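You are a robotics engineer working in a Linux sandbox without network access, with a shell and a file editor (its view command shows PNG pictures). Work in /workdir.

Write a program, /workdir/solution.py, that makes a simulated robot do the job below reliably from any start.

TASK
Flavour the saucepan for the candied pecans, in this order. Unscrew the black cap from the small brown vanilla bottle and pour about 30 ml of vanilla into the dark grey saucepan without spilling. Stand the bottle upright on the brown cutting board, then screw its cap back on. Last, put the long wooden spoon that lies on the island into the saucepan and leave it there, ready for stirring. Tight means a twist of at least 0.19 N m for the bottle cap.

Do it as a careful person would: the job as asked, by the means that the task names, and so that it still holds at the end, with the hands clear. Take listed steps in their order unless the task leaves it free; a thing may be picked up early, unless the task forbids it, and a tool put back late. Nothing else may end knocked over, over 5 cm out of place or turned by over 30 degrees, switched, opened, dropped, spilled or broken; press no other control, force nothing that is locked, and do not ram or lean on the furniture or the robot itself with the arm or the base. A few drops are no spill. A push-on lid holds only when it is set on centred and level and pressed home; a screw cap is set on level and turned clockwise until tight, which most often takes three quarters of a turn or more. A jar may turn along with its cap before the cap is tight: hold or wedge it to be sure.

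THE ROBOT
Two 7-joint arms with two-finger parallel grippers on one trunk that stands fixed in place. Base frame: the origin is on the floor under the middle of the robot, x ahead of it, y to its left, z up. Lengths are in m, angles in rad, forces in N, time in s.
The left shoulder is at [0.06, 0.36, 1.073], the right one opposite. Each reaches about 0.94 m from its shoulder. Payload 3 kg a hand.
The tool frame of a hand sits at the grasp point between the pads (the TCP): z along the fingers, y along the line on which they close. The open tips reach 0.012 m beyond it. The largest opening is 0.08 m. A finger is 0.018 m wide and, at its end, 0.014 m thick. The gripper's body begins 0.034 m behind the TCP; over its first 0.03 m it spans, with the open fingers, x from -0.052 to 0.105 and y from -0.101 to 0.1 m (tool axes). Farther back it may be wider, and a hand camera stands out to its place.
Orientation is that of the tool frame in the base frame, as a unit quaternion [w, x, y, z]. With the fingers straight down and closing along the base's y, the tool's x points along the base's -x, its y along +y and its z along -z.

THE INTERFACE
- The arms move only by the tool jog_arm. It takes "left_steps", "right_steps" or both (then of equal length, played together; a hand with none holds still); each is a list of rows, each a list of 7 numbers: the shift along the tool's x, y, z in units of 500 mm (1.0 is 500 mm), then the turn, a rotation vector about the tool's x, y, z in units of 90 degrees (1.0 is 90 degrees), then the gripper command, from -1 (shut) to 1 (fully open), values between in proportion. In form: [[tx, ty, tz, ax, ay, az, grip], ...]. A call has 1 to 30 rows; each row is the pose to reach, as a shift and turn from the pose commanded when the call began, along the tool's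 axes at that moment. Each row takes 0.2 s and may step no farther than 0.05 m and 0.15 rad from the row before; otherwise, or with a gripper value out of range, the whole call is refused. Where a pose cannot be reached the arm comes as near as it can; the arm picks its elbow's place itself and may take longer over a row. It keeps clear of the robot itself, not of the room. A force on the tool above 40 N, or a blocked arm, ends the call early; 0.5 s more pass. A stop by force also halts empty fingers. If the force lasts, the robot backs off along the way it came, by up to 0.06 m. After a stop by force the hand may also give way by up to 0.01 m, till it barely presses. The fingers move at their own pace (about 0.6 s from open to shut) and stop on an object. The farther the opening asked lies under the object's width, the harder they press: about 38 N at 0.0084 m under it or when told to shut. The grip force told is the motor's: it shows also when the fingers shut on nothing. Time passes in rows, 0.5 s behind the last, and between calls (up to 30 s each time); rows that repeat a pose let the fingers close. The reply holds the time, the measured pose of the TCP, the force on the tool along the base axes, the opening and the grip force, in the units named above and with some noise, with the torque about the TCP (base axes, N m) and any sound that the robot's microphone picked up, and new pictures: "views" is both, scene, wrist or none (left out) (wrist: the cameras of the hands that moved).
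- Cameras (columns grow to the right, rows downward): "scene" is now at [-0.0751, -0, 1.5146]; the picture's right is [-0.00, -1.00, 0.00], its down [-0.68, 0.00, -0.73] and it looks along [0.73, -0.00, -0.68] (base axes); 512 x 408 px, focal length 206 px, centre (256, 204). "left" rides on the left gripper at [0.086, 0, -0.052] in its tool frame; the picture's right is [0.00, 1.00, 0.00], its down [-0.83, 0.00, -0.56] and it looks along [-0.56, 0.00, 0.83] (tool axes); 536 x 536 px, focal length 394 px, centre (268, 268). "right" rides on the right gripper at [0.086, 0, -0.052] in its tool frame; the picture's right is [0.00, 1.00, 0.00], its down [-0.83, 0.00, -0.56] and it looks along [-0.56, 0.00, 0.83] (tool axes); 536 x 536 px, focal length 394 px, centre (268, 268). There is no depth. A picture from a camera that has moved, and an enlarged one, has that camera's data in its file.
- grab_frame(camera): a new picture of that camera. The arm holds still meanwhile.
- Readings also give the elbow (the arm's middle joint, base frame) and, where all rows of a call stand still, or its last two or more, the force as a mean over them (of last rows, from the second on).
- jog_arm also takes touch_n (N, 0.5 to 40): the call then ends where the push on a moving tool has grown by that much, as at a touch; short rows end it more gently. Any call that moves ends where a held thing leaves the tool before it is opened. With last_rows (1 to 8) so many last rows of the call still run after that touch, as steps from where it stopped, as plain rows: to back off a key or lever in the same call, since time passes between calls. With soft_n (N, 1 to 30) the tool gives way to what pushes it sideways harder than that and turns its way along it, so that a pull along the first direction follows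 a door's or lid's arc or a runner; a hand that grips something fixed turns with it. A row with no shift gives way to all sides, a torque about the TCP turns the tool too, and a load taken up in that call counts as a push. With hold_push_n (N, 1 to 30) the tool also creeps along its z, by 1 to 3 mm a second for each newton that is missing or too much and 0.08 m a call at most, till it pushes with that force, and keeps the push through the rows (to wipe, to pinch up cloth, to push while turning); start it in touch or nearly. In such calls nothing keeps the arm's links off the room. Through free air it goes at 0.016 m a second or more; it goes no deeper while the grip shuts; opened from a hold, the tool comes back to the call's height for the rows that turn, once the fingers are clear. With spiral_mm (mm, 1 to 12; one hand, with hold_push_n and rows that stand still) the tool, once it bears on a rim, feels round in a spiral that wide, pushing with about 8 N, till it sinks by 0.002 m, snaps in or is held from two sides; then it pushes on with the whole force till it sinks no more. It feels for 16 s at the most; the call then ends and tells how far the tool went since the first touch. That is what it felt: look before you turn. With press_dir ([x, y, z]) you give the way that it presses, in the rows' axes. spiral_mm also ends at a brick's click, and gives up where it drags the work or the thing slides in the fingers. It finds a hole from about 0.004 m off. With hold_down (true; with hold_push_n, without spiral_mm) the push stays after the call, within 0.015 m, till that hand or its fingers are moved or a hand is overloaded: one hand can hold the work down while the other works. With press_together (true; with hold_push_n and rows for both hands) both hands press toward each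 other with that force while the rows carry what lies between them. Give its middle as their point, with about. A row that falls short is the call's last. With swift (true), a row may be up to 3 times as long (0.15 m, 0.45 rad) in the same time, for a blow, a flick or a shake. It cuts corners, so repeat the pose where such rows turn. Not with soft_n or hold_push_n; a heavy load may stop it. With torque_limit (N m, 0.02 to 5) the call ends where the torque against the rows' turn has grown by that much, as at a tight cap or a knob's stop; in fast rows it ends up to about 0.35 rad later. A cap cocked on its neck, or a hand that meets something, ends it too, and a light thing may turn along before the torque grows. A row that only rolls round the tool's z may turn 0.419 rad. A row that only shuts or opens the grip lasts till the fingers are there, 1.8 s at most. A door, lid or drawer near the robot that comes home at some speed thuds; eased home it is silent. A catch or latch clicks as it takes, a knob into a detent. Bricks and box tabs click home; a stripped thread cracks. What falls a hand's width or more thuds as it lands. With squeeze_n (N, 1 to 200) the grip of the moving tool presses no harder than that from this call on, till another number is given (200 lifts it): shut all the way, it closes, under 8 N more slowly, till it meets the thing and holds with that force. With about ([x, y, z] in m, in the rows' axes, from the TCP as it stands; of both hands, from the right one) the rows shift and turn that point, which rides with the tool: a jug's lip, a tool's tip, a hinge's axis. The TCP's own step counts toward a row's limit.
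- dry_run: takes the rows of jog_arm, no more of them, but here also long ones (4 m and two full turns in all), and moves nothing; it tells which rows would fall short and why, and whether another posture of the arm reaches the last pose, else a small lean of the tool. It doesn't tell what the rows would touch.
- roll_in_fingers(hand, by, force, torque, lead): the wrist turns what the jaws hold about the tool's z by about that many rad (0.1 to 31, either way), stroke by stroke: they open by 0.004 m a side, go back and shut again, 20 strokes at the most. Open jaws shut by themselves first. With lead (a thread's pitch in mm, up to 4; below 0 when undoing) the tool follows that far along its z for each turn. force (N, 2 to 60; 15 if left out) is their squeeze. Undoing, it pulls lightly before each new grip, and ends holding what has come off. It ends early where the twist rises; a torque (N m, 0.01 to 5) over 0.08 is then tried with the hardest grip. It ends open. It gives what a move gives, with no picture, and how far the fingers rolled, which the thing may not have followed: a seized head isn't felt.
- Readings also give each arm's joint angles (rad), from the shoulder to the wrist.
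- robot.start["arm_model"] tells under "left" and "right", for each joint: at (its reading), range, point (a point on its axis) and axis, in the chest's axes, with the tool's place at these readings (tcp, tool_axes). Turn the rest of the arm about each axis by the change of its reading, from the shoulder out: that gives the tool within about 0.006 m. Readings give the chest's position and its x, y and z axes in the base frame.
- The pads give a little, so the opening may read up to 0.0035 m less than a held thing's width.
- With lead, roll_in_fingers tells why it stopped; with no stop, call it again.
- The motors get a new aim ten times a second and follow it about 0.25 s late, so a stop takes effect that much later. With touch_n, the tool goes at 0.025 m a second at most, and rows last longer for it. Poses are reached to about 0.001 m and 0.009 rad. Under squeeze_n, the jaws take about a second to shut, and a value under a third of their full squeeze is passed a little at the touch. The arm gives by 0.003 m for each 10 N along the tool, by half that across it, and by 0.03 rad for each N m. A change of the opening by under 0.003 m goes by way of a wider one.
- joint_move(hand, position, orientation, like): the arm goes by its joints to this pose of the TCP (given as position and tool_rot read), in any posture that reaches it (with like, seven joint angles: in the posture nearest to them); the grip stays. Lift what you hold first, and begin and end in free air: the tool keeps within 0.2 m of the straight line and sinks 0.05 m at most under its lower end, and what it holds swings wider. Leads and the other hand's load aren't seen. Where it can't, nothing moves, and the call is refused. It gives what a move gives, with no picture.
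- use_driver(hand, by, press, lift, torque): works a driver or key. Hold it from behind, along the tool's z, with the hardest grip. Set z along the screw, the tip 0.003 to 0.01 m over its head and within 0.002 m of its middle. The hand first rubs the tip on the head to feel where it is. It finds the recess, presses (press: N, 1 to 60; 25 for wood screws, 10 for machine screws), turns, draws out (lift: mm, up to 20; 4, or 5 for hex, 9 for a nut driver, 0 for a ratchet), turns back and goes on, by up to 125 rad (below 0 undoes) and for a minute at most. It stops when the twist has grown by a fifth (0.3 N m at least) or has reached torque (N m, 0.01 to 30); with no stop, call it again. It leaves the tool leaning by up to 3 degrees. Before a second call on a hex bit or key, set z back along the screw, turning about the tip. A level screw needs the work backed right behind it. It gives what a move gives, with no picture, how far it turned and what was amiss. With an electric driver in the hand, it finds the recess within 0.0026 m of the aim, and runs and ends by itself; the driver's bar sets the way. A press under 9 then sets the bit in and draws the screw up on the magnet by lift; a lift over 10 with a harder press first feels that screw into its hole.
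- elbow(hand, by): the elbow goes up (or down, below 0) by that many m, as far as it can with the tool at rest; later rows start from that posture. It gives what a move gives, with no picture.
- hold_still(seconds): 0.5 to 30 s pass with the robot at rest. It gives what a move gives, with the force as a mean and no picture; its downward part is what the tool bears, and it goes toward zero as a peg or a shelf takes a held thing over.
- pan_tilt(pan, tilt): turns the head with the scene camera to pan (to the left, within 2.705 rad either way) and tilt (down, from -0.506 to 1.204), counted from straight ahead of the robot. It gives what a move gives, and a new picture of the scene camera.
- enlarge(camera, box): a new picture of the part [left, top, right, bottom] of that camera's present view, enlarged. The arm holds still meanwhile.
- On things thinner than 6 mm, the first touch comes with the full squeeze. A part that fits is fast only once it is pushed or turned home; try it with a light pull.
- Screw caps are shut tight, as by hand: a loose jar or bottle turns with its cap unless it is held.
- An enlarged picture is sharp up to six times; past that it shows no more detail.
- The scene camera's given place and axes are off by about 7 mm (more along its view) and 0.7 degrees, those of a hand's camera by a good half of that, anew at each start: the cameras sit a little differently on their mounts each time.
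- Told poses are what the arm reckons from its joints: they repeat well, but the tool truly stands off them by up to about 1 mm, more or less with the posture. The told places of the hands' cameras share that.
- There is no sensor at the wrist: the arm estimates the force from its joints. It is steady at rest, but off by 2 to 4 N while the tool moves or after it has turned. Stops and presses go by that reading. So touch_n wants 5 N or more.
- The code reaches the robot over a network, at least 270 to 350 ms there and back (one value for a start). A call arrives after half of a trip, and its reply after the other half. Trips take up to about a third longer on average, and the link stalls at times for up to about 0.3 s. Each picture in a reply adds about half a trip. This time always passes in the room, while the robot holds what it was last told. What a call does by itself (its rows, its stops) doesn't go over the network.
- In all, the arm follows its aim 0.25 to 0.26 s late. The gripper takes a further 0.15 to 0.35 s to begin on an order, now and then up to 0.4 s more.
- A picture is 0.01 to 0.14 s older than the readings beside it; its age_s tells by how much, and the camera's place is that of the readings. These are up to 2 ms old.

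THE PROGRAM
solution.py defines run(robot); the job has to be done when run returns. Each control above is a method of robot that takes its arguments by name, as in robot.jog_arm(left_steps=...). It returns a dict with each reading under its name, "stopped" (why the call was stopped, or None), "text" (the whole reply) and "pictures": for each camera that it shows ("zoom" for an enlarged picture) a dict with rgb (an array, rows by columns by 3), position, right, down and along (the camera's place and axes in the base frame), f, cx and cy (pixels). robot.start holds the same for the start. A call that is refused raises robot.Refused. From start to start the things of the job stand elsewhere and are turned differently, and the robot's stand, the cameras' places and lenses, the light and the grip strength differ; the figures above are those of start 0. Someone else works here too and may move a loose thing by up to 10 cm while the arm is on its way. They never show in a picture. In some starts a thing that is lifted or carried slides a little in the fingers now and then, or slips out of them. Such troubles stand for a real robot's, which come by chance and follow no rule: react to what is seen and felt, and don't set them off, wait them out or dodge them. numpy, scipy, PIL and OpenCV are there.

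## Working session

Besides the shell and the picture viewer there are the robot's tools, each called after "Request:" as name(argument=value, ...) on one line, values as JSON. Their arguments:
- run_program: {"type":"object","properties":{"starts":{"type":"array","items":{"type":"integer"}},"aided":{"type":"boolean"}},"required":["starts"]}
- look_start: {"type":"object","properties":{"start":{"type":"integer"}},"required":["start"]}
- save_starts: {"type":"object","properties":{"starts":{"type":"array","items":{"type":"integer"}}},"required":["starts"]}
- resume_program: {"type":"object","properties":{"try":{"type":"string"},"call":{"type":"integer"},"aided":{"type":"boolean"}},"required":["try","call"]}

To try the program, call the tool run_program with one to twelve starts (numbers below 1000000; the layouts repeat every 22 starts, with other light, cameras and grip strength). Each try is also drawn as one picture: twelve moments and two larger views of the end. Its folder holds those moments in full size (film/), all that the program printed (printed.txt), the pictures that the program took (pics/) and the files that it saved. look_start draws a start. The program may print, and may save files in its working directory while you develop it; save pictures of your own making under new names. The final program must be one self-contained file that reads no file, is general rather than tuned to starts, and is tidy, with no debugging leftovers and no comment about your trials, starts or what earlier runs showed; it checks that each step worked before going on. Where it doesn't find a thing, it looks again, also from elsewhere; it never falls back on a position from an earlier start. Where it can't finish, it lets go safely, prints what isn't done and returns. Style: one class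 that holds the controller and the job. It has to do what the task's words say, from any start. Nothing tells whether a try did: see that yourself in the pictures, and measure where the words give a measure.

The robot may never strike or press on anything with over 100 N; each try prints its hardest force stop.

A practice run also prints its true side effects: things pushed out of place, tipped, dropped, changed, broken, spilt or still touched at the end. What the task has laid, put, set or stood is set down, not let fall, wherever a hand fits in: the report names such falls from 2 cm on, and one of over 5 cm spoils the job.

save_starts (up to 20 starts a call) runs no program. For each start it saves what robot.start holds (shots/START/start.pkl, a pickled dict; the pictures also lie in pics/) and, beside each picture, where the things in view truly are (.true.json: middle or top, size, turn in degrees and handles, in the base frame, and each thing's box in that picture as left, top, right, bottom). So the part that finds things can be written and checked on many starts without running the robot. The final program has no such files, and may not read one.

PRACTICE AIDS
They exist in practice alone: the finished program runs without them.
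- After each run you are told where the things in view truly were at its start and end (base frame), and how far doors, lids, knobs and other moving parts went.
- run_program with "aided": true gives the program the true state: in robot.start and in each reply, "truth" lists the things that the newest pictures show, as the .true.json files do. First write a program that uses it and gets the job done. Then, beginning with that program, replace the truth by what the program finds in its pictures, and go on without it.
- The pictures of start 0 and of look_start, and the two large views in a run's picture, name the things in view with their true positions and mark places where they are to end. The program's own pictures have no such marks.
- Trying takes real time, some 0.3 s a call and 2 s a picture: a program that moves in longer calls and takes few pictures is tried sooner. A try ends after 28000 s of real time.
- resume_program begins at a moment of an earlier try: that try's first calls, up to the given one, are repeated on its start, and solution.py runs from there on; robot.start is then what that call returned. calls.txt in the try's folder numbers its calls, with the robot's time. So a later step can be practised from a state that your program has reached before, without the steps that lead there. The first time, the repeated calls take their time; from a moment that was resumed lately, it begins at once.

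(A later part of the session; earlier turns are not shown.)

```bash
cd /workdir/dev; cat src/10_head.py src/20_motion.py
```

```text
"""Flavour the saucepan: open the vanilla, pour 30 ml, stand and shut the bottle, add the spoon.

The right hand fetches the bottle by its cap and works the cap from above.  The left hand holds
the bottle from the side, pours while its camera watches the mouth, and at last lays the spoon in.
Lengths are in m and angles in rad; places are in the base frame unless a name says otherwise.
"""
import cv2
import numpy as np
from scipy.ndimage import maximum_filter
from scipy.optimize import minimize
from scipy.spatial.transform import Rotation

X, Y, Z = np.eye(3)
HANDS = ("left", "right")

# The robot: the hand camera's place and its right, down and along axes in the tool frame.
CAMERA_PLACE = np.array([0.086, 0.0, -0.052])
CAMERA_AXES = np.array([[0.0, 1.0, 0.0], [-0.8274, 0.0, -0.5616], [-0.5616, 0.0, 0.8274]])
FULL_GAP = 0.08
PALM_HALF = np.array([0.025, 0.103])

# The things.  A profile lists (radius, height) of a round thing.
COUNTER = 0.915
BOARD_TOP = COUNTER + 0.006
BOARD_HALF = np.array([0.1675, 0.2235])
WITHIN_REACH = np.array([0.65, 0.0, BOARD_TOP])  # the middle of the part of the counter that the arms reach
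PAN_RADIUS, PAN_HEIGHT, PAN_FLOOR, PAN_HANDLE = 0.091, 0.085, 0.007, 0.27
PAN_PROFILE = [(0.084, 0.0), (0.088, 0.008), (PAN_RADIUS, PAN_HEIGHT)]
BOTTLE_RADIUS, NECK_TOP, CAP_TOP = 0.030, 0.134, 0.137
BODY_PROFILE = [(0.028, 0.0), (0.030, 0.003), (0.030, 0.089), (0.0285, 0.0965), (0.0255, 0.102), (0.019, 0.110)]
NECK_PROFILE = [(0.0118, -0.013), (0.0118, -0.0015), (0.0103, 0.0)]
CAP_RADIUS, CAP_HEIGHT, THREAD_PITCH = 0.015, 0.017, 0.003
CAP_PROFILE = [(CAP_RADIUS, -CAP_HEIGHT), (CAP_RADIUS, -0.001), (CAP_RADIUS - 0.001, 0.0)]
SPOON_HALF, SPOON_RADIUS = 0.145, 0.006
SPOON_BOWL = (0.104, 0.041, 0.0245)  # its middle along the spoon, half length, half width

# The way of working.
TRIES = 8
CLEAR_HEIGHT = COUNTER + 0.25  # a hand passes over everything here
HOLD_HEIGHT = 0.058  # of the left hand's grip above the bottle's foot
CAP_GRIP = CAP_TOP - 0.006  # of the right hand's grip above the bottle's foot
SIDE_POSTURE = [0.6, 0.3, 0.1, 2.2, -2.2, 1.1, -0.6]  # of the left arm with its fingers level
STROKE = 0.95  # the cap hand turns this far to either side and still clears the other hand's camera
CAP_TWIST = 0.38  # N m, twice what counts as tight
POUR_HEADING = 0.5
POUR_FROM, POUR_STEP, POUR_LIMIT = np.radians([68.0, 0.5, 100.0])
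POUR_TILT = np.radians(4.3)  # beyond the first drops, this much lets 30 ml out of the bottle
POUR_DRAIN = 12.0  # s for the stream to die away
SPOON_DEPTH = 0.007  # the held spoon's axis lies this far beyond the TCP
SPOON_HOVER = 0.12  # it arrives this far above its place in the saucepan


class VanillaJob:
    """The controller and the job.  A step that cannot be done raises RuntimeError."""

    def __init__(self, robot):
        self.robot = robot
        self.state = robot.start
        self.aim = {hand: self.pose(hand) for hand in HANDS}  # the commanded poses
        self.opening = {hand: FULL_GAP for hand in HANDS}  # the commanded gaps
        self.mount = {}  # how each hand's camera sits off its told place
        self.havens = {}  # the pose in which each hand can safely set its load down
        self.board = self.pan = self.handle = self.bottle = None
        self.spot = None  # where the bottle is worked on and left
        self.cap_seat = None  # from the seen neck to the hand that holds the loose cap on it

    # ------------------------------------------------------------------ geometry

    @staticmethod
    def unit(vectors):
        return vectors / np.maximum(np.linalg.norm(vectors, axis=-1, keepdims=True), 1e-12)

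    @staticmethod
    def turn(vector):
        return Rotation.from_rotvec(vector).as_matrix()

    @staticmethod
    def at_height(place, height):
        return np.array([place[0], place[1], height])

    def downward(self, heading=0.0):
        """Tool axes with the fingers down and the camera looking along the heading."""
        return self.turn(Z * heading) @ np.column_stack([-X, Y, -Z])

    def level(self, heading=0.0):
        """Tool axes with the fingers level along the heading and the camera on top."""
        return self.turn(Z * heading) @ np.column_stack([Z, -Y, X])

    # ------------------------------------------------------------------ moving

    def act(self, control, **arguments):
        reply = getattr(self.robot, control)(**arguments)
        if "left_position" in reply:
            self.state = reply
        return reply

    def pose(self, hand):
        quaternion = np.roll(self.state[hand + "_tool_rot"], -1)
        return np.array(self.state[hand + "_position"]), Rotation.from_quat(quaternion).as_matrix()

    def gap(self, hand):
        return self.state[hand + "_finger_gap"]

    def rows(self, hand, poses):
        place, tool = self.aim[hand]
        grip = 2 * self.opening[hand] / FULL_GAP - 1
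        return [np.concatenate([tool.T @ (p - place) / 0.5,
                                Rotation.from_matrix(tool.T @ t).as_rotvec() / (np.pi / 2), [grip]]).tolist()
                for p, t in poses]

    def line(self, start, end, speed=0.2, spin=0.6):
        """One pose per row from start to end, easing in and out."""
        shift, twist = end[0] - start[0], Rotation.from_matrix(end[1] @ start[1].T).as_rotvec()
        full_rows = max(np.linalg.norm(shift) / speed, np.linalg.norm(twist) / spin) / 0.2
        paces = [1.0] if full_rows < 0.3 else [0.35, 0.65] + [1.0] * int(np.ceil(full_rows - 2)) + [0.65, 0.35]
        return [(start[0] + share * shift, self.turn(share * twist) @ start[1])
                for share in np.cumsum(paces) / sum(paces)]

    def follow(self, hand, poses, **options):
        """Play the poses as rows; tells whether the hand got to the last."""
        for first in range(0, len(poses), 30):
            part = poses[first:first + 30]
            reply = self.act("jog_arm", **{hand + "_steps": self.rows(hand, part)}, **options)
            place, tool = self.pose(hand)
            if (reply["stopped"] or np.linalg.norm(place - part[-1][0]) > 0.006
                    or Rotation.from_matrix(tool.T @ part[-1][1]).magnitude() > 0.05):
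                self.note("short", hand, place - part[-1][0], reply["stopped"])
                self.aim[hand] = (place, tool)
                return False
            self.aim[hand] = part[-1]
        return True

    def move(self, hand, place=None, tool=None, speed=0.2, spin=0.6, **options):
        start = self.aim[hand]
        end = (start[0] if place is None else place, start[1] if tool is None else tool)
        return self.follow(hand, self.line(start, end, speed, spin), **options)

    def reach(self, hand, place=None, tool=None, **options):
        """A move through free air that has to arrive."""
        if not (self.move(hand, place, tool, **options) or self.move(hand, place, tool, **options)):
            raise RuntimeError(f"the {hand} hand cannot get where it is needed")

    def rise(self, hand, height, **options):
        if self.aim[hand][0][2] < height - 0.001:
            self.move(hand, self.at_height(self.aim[hand][0], height), **options)

    def lower(self, hand, height):
        """Sink slowly to that height or until a touch.  An early touch counts only if it comes twice."""
        goal, tool = self.at_height(self.aim[hand][0], height), self.aim[hand][1]
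        for attempt in range(3):
            before = self.aim[hand][0][2]
            self.move(hand, goal, tool, speed=0.012, touch_n=7)
            now = self.aim[hand][0][2]
            self.aim[hand] = (self.at_height(goal, now), tool)
            if now < height + 0.005 or (attempt and before - now < 0.003):
                break

    def grip(self, hand, opening, **options):
        self.opening[hand] = opening
        self.follow(hand, [self.aim[hand]], **options)

    def holds(self, hand, width):
        return self.opening[hand] == 0 and width - 0.005 < self.gap(hand) < width + 0.005

    def check_hold(self, hand, name, width):
        if not self.holds(hand, width):
            raise RuntimeError(f"the {name} is not in the {hand} hand")

    def in_reach(self, hand, poses):
        return "every row is in reach" in self.act("dry_run", **{hand + "_steps": self.rows(hand, poses)})["text"]

    def repose(self, hand, place, tool, posture):
        """Change the arm's posture by its joints."""
        reply = self.act("joint_move", hand=hand, position=place.tolist(), like=list(posture),
                         orientation=np.roll(Rotation.from_matrix(tool).as_quat(), 1).tolist())
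        self.aim[hand] = self.pose(hand) if reply["stopped"] else (place, tool)

    def look(self, camera):
        picture = self.act("grab_frame", camera=camera)["pictures"][camera]
        return self.view(picture, camera, FULL_GAP if camera == "scene" else self.gap(camera))

    def look_at(self, hand, target, above, heading=0.0, lean=0.0):
        """A picture of the target from that far above it; lean tips the fingers forward from straight down."""
        tool = self.downward(heading) @ self.turn(-lean * Y)
        place = target - tool @ (CAMERA_PLACE + (above - CAMERA_PLACE[2]) * (Z - 0.45 * X))
        self.rise(hand, min(place[2], CLEAR_HEIGHT))
        self.move(hand, place, tool)
        return self.look(hand)
```

```bash
cd /workdir/dev; cat src/40_job.py src/90_run.py
```

```text
    # ------------------------------------------------------------------ looking round

    def seek(self, name, hand, near, finder):
        """What the finder sees about the place; the hand looks from other sides until it sees it."""
        for above, heading in ((0.40, 0.0), (0.45, 0.6), (0.45, -0.6), (0.55, 0.0)):
            found = finder(self.look_at(hand, self.at_height(near, COUNTER), above, heading, 0.15))
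            if found is not None:
                return found
        raise RuntimeError(f"the {name} is nowhere to be seen")

    def survey(self):
        pictures = self.robot.start["pictures"]
        for hand in HANDS:
            self.calibrate(hand, pictures[hand])
            for heading in (0.4, -0.4, 0.0):
                if hand not in self.mount:
                    self.move(hand, self.aim[hand][0] - 0.03 * Z, self.downward(heading))
                    self.calibrate(hand, self.act("grab_frame", camera=hand)["pictures"][hand])
            self.mount.setdefault(hand, np.zeros(4))
        self.note("mount", self.mount)
        views = [self.view(picture, camera) for camera, picture in pictures.items()]
        board = self.find_board(views)
        near = WITHIN_REACH if board is None else board[0]
        self.board, self.pan, self.handle = self.seek("saucepan on its board", "left", near, self.find_workplace)
        self.bottle = self.find_bottle(views, WITHIN_REACH - 0.15 * Y, 0.4)
        self.spot = self.choose_spot()
        self.note("spot", self.spot - self.board[0])

    def pan_moved(self):
        """Look at the saucepan from the side with the right hand; tells whether it stands elsewhere now."""
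        seen = self.find_pan([self.look_at("right", self.pan + 0.06 * Z, 0.42, 1.0, 0.45)], self.pan)
        if seen is None:
            seen = self.seek("saucepan", "right", self.pan - 0.2 * Y, lambda view: self.find_pan([view], self.pan))
        moved = np.linalg.norm(seen - self.pan) > 0.01
        if moved:
            self.pan = seen
        return moved

    def room(self, places):
        """Level distance of the places from the saucepan and its handle."""
        spine = self.pan + np.linspace(0, PAN_HANDLE, 16)[:, None] * self.handle
        radii = np.append(PAN_RADIUS, np.full(15, 0.012))
        return (np.linalg.norm((places[..., None, :] - spine)[..., :2], axis=-1) - radii).min(-1)

    def choose_spot(self):
        """A place near the board's front right corner with room for the bottle and the hand that holds it."""
        middle, axes = self.board
        wish = middle - 0.10 * X - 0.13 * Y
        places = self.lattice(wish, 0.35, 0.01).reshape(-1, 3)
        places = places[(np.abs((places - middle) @ axes)[:, :2] < BOARD_HALF - 0.055).all(1)]
        outline = np.array([0.04 * X, 0.055 * Y, -0.055 * Y, -0.034 * X + 0.1 * Y, -0.034 * X - 0.1 * Y])
        room = np.minimum(self.room(places[:, None] + outline).min(1), 0.03)
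        return places[np.argmax(room - 0.1 * np.linalg.norm(places - wish, axis=1))]

    def way_round(self, start, goal):
        """A place between start and goal by which the bottle passes the saucepan's handle."""
        middle = (start + goal) / 2
        places = self.lattice(middle, 0.12, 0.01).reshape(-1, 3)
        ways = np.concatenate([np.linspace(start, places, 10)[2:], np.linspace(places, goal, 10)])
        room = np.minimum(self.room(ways).min(0), BOTTLE_RADIUS + 0.02)
        return places[np.argmax(room - 0.05 * np.linalg.norm(places - middle, axis=1))]

    # ------------------------------------------------------------------ opening the bottle

    def pick_bottle(self):
        """Grip the cap from above, following it if it is moved; tells whether the hand has it."""
        self.opening["right"] = 0.06
        top = self.bottle + CAP_TOP * Z
        view = self.look_at("right", top, 0.10)
        for attempt in range(TRIES):
            top = self.find_cap(view, top, 0.15)
            if top is None:
                return False
            if attempt and np.linalg.norm((top - self.aim["right"][0])[:2]) < 0.004:
                grasp = self.at_height(top, self.bottle[2] + CAP_GRIP)
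                self.havens["right"] = (grasp, self.downward())
                if self.move("right", grasp, self.downward(), speed=0.05):
                    self.grip("right", 0)
                return self.holds("right", 2 * CAP_RADIUS)
            self.reach("right", top + 0.035 * Z, self.downward())
            view = self.look("right")
        return False

    def carry_bottle(self):
        """Take the bottle to its spot, low and slowly so that a fall leaves it upright; tells whether it came."""
        start, goal = (self.at_height(place, BOARD_TOP + CAP_GRIP + 0.02) for place in (self.aim["right"][0], self.spot))
        for place in (start, self.way_round(start, goal), goal):
            if not (self.move("right", place, self.downward(), speed=0.035) and self.holds("right", 2 * CAP_RADIUS)):
                return False
        self.havens["right"] = (self.spot + CAP_GRIP * Z, self.downward())
        self.lower("right", BOARD_TOP + CAP_GRIP - 0.001)
        return self.holds("right", 2 * CAP_RADIUS)

    def seek_bottle(self, near):
        foot = self.seek("bottle", "right", near, lambda view: self.find_bottle([view], near, 0.4))
        middle, axes = self.board
        return self.at_height(foot, BOARD_TOP if (np.abs((foot - middle) @ axes)[:2] < BOARD_HALF).all() else COUNTER)

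    def fetch_bottle(self):
        """Bring the bottle onto the board, where the left hand takes hold of its body."""
        grasp = self.spot + HOLD_HEIGHT * Z
        waiting = grasp + [-0.12, 0.15, 0.03]
        self.repose("left", self.at_height(waiting, CLEAR_HEIGHT), self.level(), SIDE_POSTURE)
        self.reach("left", waiting, self.level())
        if self.bottle is None:
            self.bottle = self.seek_bottle(self.spot - 0.2 * Y)
        for _ in range(TRIES):
            if self.pick_bottle() and self.carry_bottle():
                break
            if self.holds("right", 2 * CAP_RADIUS):
                self.lower("right", COUNTER + CAP_GRIP)
            self.grip("right", 0.06)
            self.bottle = self.seek_bottle(self.aim["right"][0])
        else:
            raise RuntimeError("the bottle does not stay in the hand")
        self.reach("left", grasp - 0.07 * X + 0.02 * Z, self.level())
        self.reach("left", grasp, self.level(), speed=0.06)
        self.havens["left"] = (grasp, self.level())
        self.grip("left", 0)
        self.check_hold("left", "bottle", 2 * BOTTLE_RADIUS)

    def neck(self):
        """Where the left camera sees the top of the open neck of the upright bottle in its hand."""
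        for _ in range(3):
            view = self.look("left")
            guess = view["tool"][0] + (NECK_TOP - HOLD_HEIGHT) * Z
            top, score = self.fit_upright(view, self.neck_edges, guess, 0.008)
            self.note("neck", top, score, top - guess)
            if score > 0.7:
                return top
        raise RuntimeError("the open bottle is not seen upright in the hand")

    def unscrew_cap(self):
        """Turn the cap stroke by stroke until it lifts off."""
        grasp = self.spot + CAP_GRIP * Z
        for stroke in range(1, TRIES + 1):
            self.grip("right", 0.042)
            self.reach("right", grasp, self.downward(-STROKE), spin=1.8)
            self.grip("right", 0)
            self.check_hold("right", "cap", 2 * CAP_RADIUS)
            turns = stroke * STROKE / np.pi
            grasp = self.spot + (CAP_GRIP + THREAD_PITCH * turns) * Z
            self.move("right", grasp, self.downward(STROKE), spin=0.7)
            if turns > 0.75:
                lifted = self.move("right", grasp + 0.016 * Z, self.downward(STROKE), speed=0.016, touch_n=12)
                if lifted and self.holds("right", 2 * CAP_RADIUS):
                    break
                self.move("right", grasp, self.downward(STROKE), speed=0.016)
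        else:
            raise RuntimeError("the cap does not come off")
        self.havens["right"] = (self.at_height(self.spot - 0.08 * X - 0.14 * Y, COUNTER + 0.012), self.downward())
        self.reach("right", grasp + 0.04 * Z, speed=0.1)
        self.cap_seat = grasp - self.neck()

    # ------------------------------------------------------------------ pouring

    def pour(self):
        """Bring the bottle beside the saucepan's middle, so that its mouth tips over it, and pour."""
        upright = self.level(POUR_HEADING)
        self.pan_moved()
        height = self.pan[2] + PAN_HEIGHT + PALM_HALF[1] + 0.018
        self.rise("left", height - 0.02, speed=0.08)
        for _ in range(TRIES):
            self.check_hold("left", "bottle", 2 * BOTTLE_RADIUS)
            self.reach("left", self.at_height(self.pan - 0.085 * upright[:, 1], height), upright, speed=0.1)
            if not self.pan_moved():
                break
        else:
            raise RuntimeError("the saucepan does not stay in place")
        self.neck()
        try:
            self.tip(upright)
        finally:
            self.reach("left", tool=upright, spin=0.35)

    def tip(self, upright):
        """Tip the bottle in small steps until it drips, and on by the angle that holds the measure."""
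        place = self.aim["left"][0]
        self.reach("left", place, upright @ self.turn(POUR_FROM * Z), spin=0.3)
        view, onset, wet = self.look("left"), None, []
        for angle in np.arange(POUR_FROM + POUR_STEP, POUR_LIMIT, POUR_STEP):
            if not self.follow("left", [(place, upright @ self.turn(angle * Z))], views="wrist"):
                raise RuntimeError("the hand was stopped while pouring")
            before, view = view, self.view(self.state["pictures"]["left"], "left", self.gap("left"))
            wet.append(self.drips(before, view))
            tilts = [np.arccos(seen["tool"][1][2, 0]) for seen in (before, view)]
            if onset is None and wet[-1]:
                onset, wet = np.mean(tilts), [True]
            elif wet == [True, False, False]:  # a lone speck, not the stream's beginning
                onset = None
            if onset is not None and tilts[1] > onset + POUR_TILT - POUR_STEP / 2:
                self.note("poured", np.degrees(onset), np.degrees(tilts[1]), np.degrees(angle))
                self.act("hold_still", seconds=POUR_DRAIN)
                return
        raise RuntimeError("no vanilla is seen to flow")

    # ------------------------------------------------------------------ shutting the bottle

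    def release_bottle(self):
        """Open in two stages, so that a pad that clings doesn't drag the bottle along."""
        self.grip("left", 2 * BOTTLE_RADIUS + 0.005)
        self.grip("left", FULL_GAP)

    def stand_bottle(self):
        """Set the bottle down, let it settle on its foot and hold it again for the cap."""
        grasp = self.spot + HOLD_HEIGHT * Z
        self.reach("left", self.at_height(grasp, self.aim["left"][0][2] - 0.02), self.level(), speed=0.1)
        self.reach("left", grasp + 0.025 * Z, self.level(), speed=0.08)
        self.lower("left", grasp[2] - 0.001)
        self.release_bottle()
        self.reach("left", grasp, self.level())
        self.grip("left", 0)
        self.check_hold("left", "bottle", 2 * BOTTLE_RADIUS)

    def seat_cap(self):
        """Set the cap level onto the neck, feeling for it if it lands on the neck's edge."""
        for _ in range(3):
            seat = self.neck() + self.cap_seat
            self.reach("right", seat + 0.05 * Z, self.downward(STROKE))
            self.reach("right", seat + 0.018 * Z, speed=0.08)
            self.check_hold("right", "cap", 2 * CAP_RADIUS)
            self.lower("right", seat[2] - 0.002)
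            if self.pose("right")[0][2] > seat[2] + 0.003:
                self.follow("right", [self.aim["right"]] * 3, hold_push_n=8, spiral_mm=5)
                self.aim["right"] = self.pose("right")
            self.note("seat", self.pose("right")[0] - seat)
            if self.pose("right")[0][2] < seat[2] + 0.006:
                return
            self.rise("right", seat[2] + 0.05, speed=0.05)
        raise RuntimeError("the cap does not go onto the neck")

    def tighten_cap(self):
        """Turn the cap clockwise; tells whether it came up tight after a fair part of a turn, not cocked."""
        axis, rolled = self.aim["right"][0], 0.0
        for _ in range(TRIES):
            reply = self.act("roll_in_fingers", hand="right", by=2 * STROKE, force=38, torque=CAP_TWIST,
                             lead=1000 * THREAD_PITCH)
            self.aim["right"], self.opening["right"] = self.pose("right"), 0.045
            rolled += abs(reply["fingers rolled"])
            if "torque asked for" in reply["text"]:
                self.note("tight", rolled)
                return rolled > np.pi
            self.move("right", self.at_height(axis, self.aim["right"][0][2]), self.downward(STROKE), spin=0.7)
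        return False

    def screw_cap(self):
        for attempt in range(3):
            if attempt:
                self.unscrew_cap()
            self.seat_cap()
            self.havens["right"] = self.aim["right"]
            if self.tighten_cap():
                break
        else:
            raise RuntimeError("the cap does not tighten")
        top = self.spot + CAP_TOP * Z
        self.rise("right", top[2] + 0.06, speed=0.1)
        self.release_bottle()
        self.reach("left", self.aim["left"][0] - 0.07 * X + 0.02 * Z, self.level(), speed=0.06)
        self.reach("left", self.at_height(self.spot - 0.11 * X + 0.12 * Y, CLEAR_HEIGHT), self.level())
        if self.find_cap(self.look("right"), top, 0.03) is None and self.seek_bottle(self.spot)[2] < BOARD_TOP:
            raise RuntimeError("the bottle does not stand on the board")

    # ------------------------------------------------------------------ the spoon

    def palm_room(self, place, way):
        """Gap between a hand that grips the lying spoon there and the saucepan or the bottle."""
        gaps = []
        for middle, radius in ((self.pan, PAN_RADIUS), (self.spot, BOTTLE_RADIUS)):
            offsets = np.abs([(middle - place) @ way, (middle - place) @ np.cross(Z, way)])
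            gaps.append(np.linalg.norm(np.maximum(offsets - PALM_HALF, 0)) - radius)
        return min(gaps)

    def spoon_grasp(self, middle, way):
        """How far from its middle toward the bowl the spoon is best gripped, and the hand's pose there."""
        offset = max(np.arange(-0.125, 0.051, 0.005),
                     key=lambda along: min(self.palm_room(middle + along * way, way), 0.012) - 0.01 * abs(along + 0.01))
        return offset, middle + offset * way, self.downward(np.arctan2(way[1], way[0]))

    def pick_spoon(self):
        """Lift the spoon, following it if it is moved; how far from its middle it is held, or None."""
        near = self.board[0] - 0.15 * X
        spoon = self.seek("spoon", "left", near, lambda view: self.find_spoon([view], near, 0.35))
        self.opening["left"] = 0.035
        offset, grasp, tool = self.spoon_grasp(*spoon)
        for above in (0.2, 0.09, 0.09, 0.09):
            self.reach("left", grasp + above * Z, tool)
            spoon = self.find_spoon([self.look("left")], spoon[0], 0.15)
            if spoon is None:
                return None
            offset, grasp, tool = self.spoon_grasp(*spoon)
            if above < 0.1 and np.linalg.norm((grasp - self.aim["left"][0])[:2]) < 0.012:
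                break
        else:
            return None
        self.note("offset", offset, self.palm_room(grasp, spoon[1]))
        if not (self.move("left", grasp + 0.03 * Z, tool, speed=0.06) and self.spoon_lies(self.look("left"), *spoon)):
            return None
        self.lower("left", grasp[2] + 0.003)
        self.havens["left"] = (self.at_height(grasp, self.pose("left")[0][2] + 0.001), tool)
        self.move("left", *self.havens["left"])
        self.grip("left", 0)
        if self.holds("left", 2 * SPOON_RADIUS):
            self.rise("left", BOARD_TOP + CAP_TOP + 0.025, speed=0.08)
        return offset if self.holds("left", 2 * SPOON_RADIUS) else None

    def spoon_rest(self, heading, offset, dip=0.0):
        """The hand's pose when the spoon's tip is on the saucepan's floor and its handle just over the rim."""
        length = SPOON_HALF - offset
        slope = max(0.5, np.arcsin(min(0.055 / length, 0.8)))
        tip = self.pan + self.turn(Z * heading) @ [0.068, 0, PAN_FLOOR + 0.004]
        spoon, tool = (self.downward(heading) @ self.turn(angle * Y) for angle in (slope, slope - dip))
        return tip + length * spoon[:, 0] - SPOON_DEPTH * tool[:, 2], tool

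    def spoon_heading(self, offset):
        """The nearest heading for the spoon that is in reach and clear of the pan's handle and the bottle."""
        way = -self.aim["left"][1][:, 0]
        held = np.arctan2(way[1], way[0])
        for heading in sorted(np.radians(np.arange(-150, 151, 15)), key=lambda angle: abs(angle - held)):
            out = self.turn(Z * heading) @ -X
            place, tool = self.spoon_rest(heading, offset)
            if (out @ self.handle < 0.25 and out @ self.unit(self.spot - self.pan) < 0.6
                    and self.in_reach("left", [(place + SPOON_HOVER * Z, tool), (place, tool)])):
                return heading
        raise RuntimeError("the saucepan is out of reach")

    def place_spoon(self, offset):
        """Lean the spoon into the saucepan, unless it leaves the hand on the way."""
        heading, dip = self.spoon_heading(offset), 0.0
        self.note("heading", np.degrees(heading))
        for _ in range(3):
            place, tool = self.spoon_rest(heading, offset, dip)
            self.reach("left", place + SPOON_HOVER * Z, tool, speed=0.12)
            if not self.holds("left", 2 * SPOON_RADIUS):
                return
            hold = self.held_spoon(self.look("right"))
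            if hold is not None and (abs(hold[0] - offset) > 0.025 or abs(hold[1] - dip) > 0.15):
                offset, dip = hold
            elif not self.pan_moved():
                break
        self.move("left", place + 0.025 * Z, tool, speed=0.06)
        self.lower("left", place[2] - 0.002)
        self.note("rest", self.pose("left")[0] - place)
        self.grip("left", 0.02)
        self.grip("left", 0.04)
        self.move("left", self.aim["left"][0] - 0.05 * tool[:, 2], tool, speed=0.06)

    def add_spoon(self):
        self.pan_moved()
        aside = self.at_height(self.pan - 0.2 * X + 0.08 * Y, CLEAR_HEIGHT + 0.12)
        self.repose("left", aside, self.downward(), self.robot.start["left_joint angles"])
        for _ in range(TRIES):
            offset = self.pick_spoon()
            if offset is not None:
                self.place_spoon(offset)
                self.move("left", aside, self.downward())
                if self.spoon_in_pan(self.look("right")) or self.spoon_in_pan(self.look("left")):
                    return
            self.grip("left", 0.035)
        raise RuntimeError("the spoon does not stay in the hand")

    # ------------------------------------------------------------------ the whole job

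    def let_go(self, hand):
        """Set down what the hand still holds, where it is safe, and take the hand away."""
        if self.opening[hand] == 0 and self.gap(hand) > 0.004:
            place, tool = self.havens[hand]
            if np.linalg.norm(place - self.aim[hand][0]) > 0.01:
                self.move(hand, self.at_height(place, max(self.aim[hand][0][2], place[2] + 0.02)), tool, speed=0.06)
                self.move(hand, place + 0.02 * Z, tool, speed=0.06)
                self.lower(hand, place[2])
            self.grip(hand, min(self.gap(hand) + 0.025, FULL_GAP))
        if self.aim[hand][0][2] < CLEAR_HEIGHT:
            self.move(hand, self.aim[hand][0] - 0.07 * self.aim[hand][1][:, 2] + 0.02 * Z, speed=0.06)
        self.rise(hand, CLEAR_HEIGHT)

    def run(self):
        steps = [("finding the things", self.survey),
                 ("fetching the bottle", self.fetch_bottle),
                 ("unscrewing the cap", self.unscrew_cap),
                 ("pouring the vanilla", self.pour),
                 ("standing the bottle on the board", self.stand_bottle),
                 ("screwing the cap on", self.screw_cap),
                 ("putting the spoon into the saucepan", self.add_spoon)]
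        for index, (_, step) in enumerate(steps):
            try:
                self.note("STEP", step.__name__)
                step()
            except (RuntimeError, self.robot.Refused) as trouble:
                print(f"Stopped: {trouble}. Not done: {', '.join(name for name, _ in steps[index:])}.")
                break
        for hand in ("right", "left"):
            try:
                self.let_go(hand)
            except self.robot.Refused as trouble:
                print(f"The {hand} hand is not clear: {trouble}")


def run(robot):
    VanillaJob(robot).run()
```

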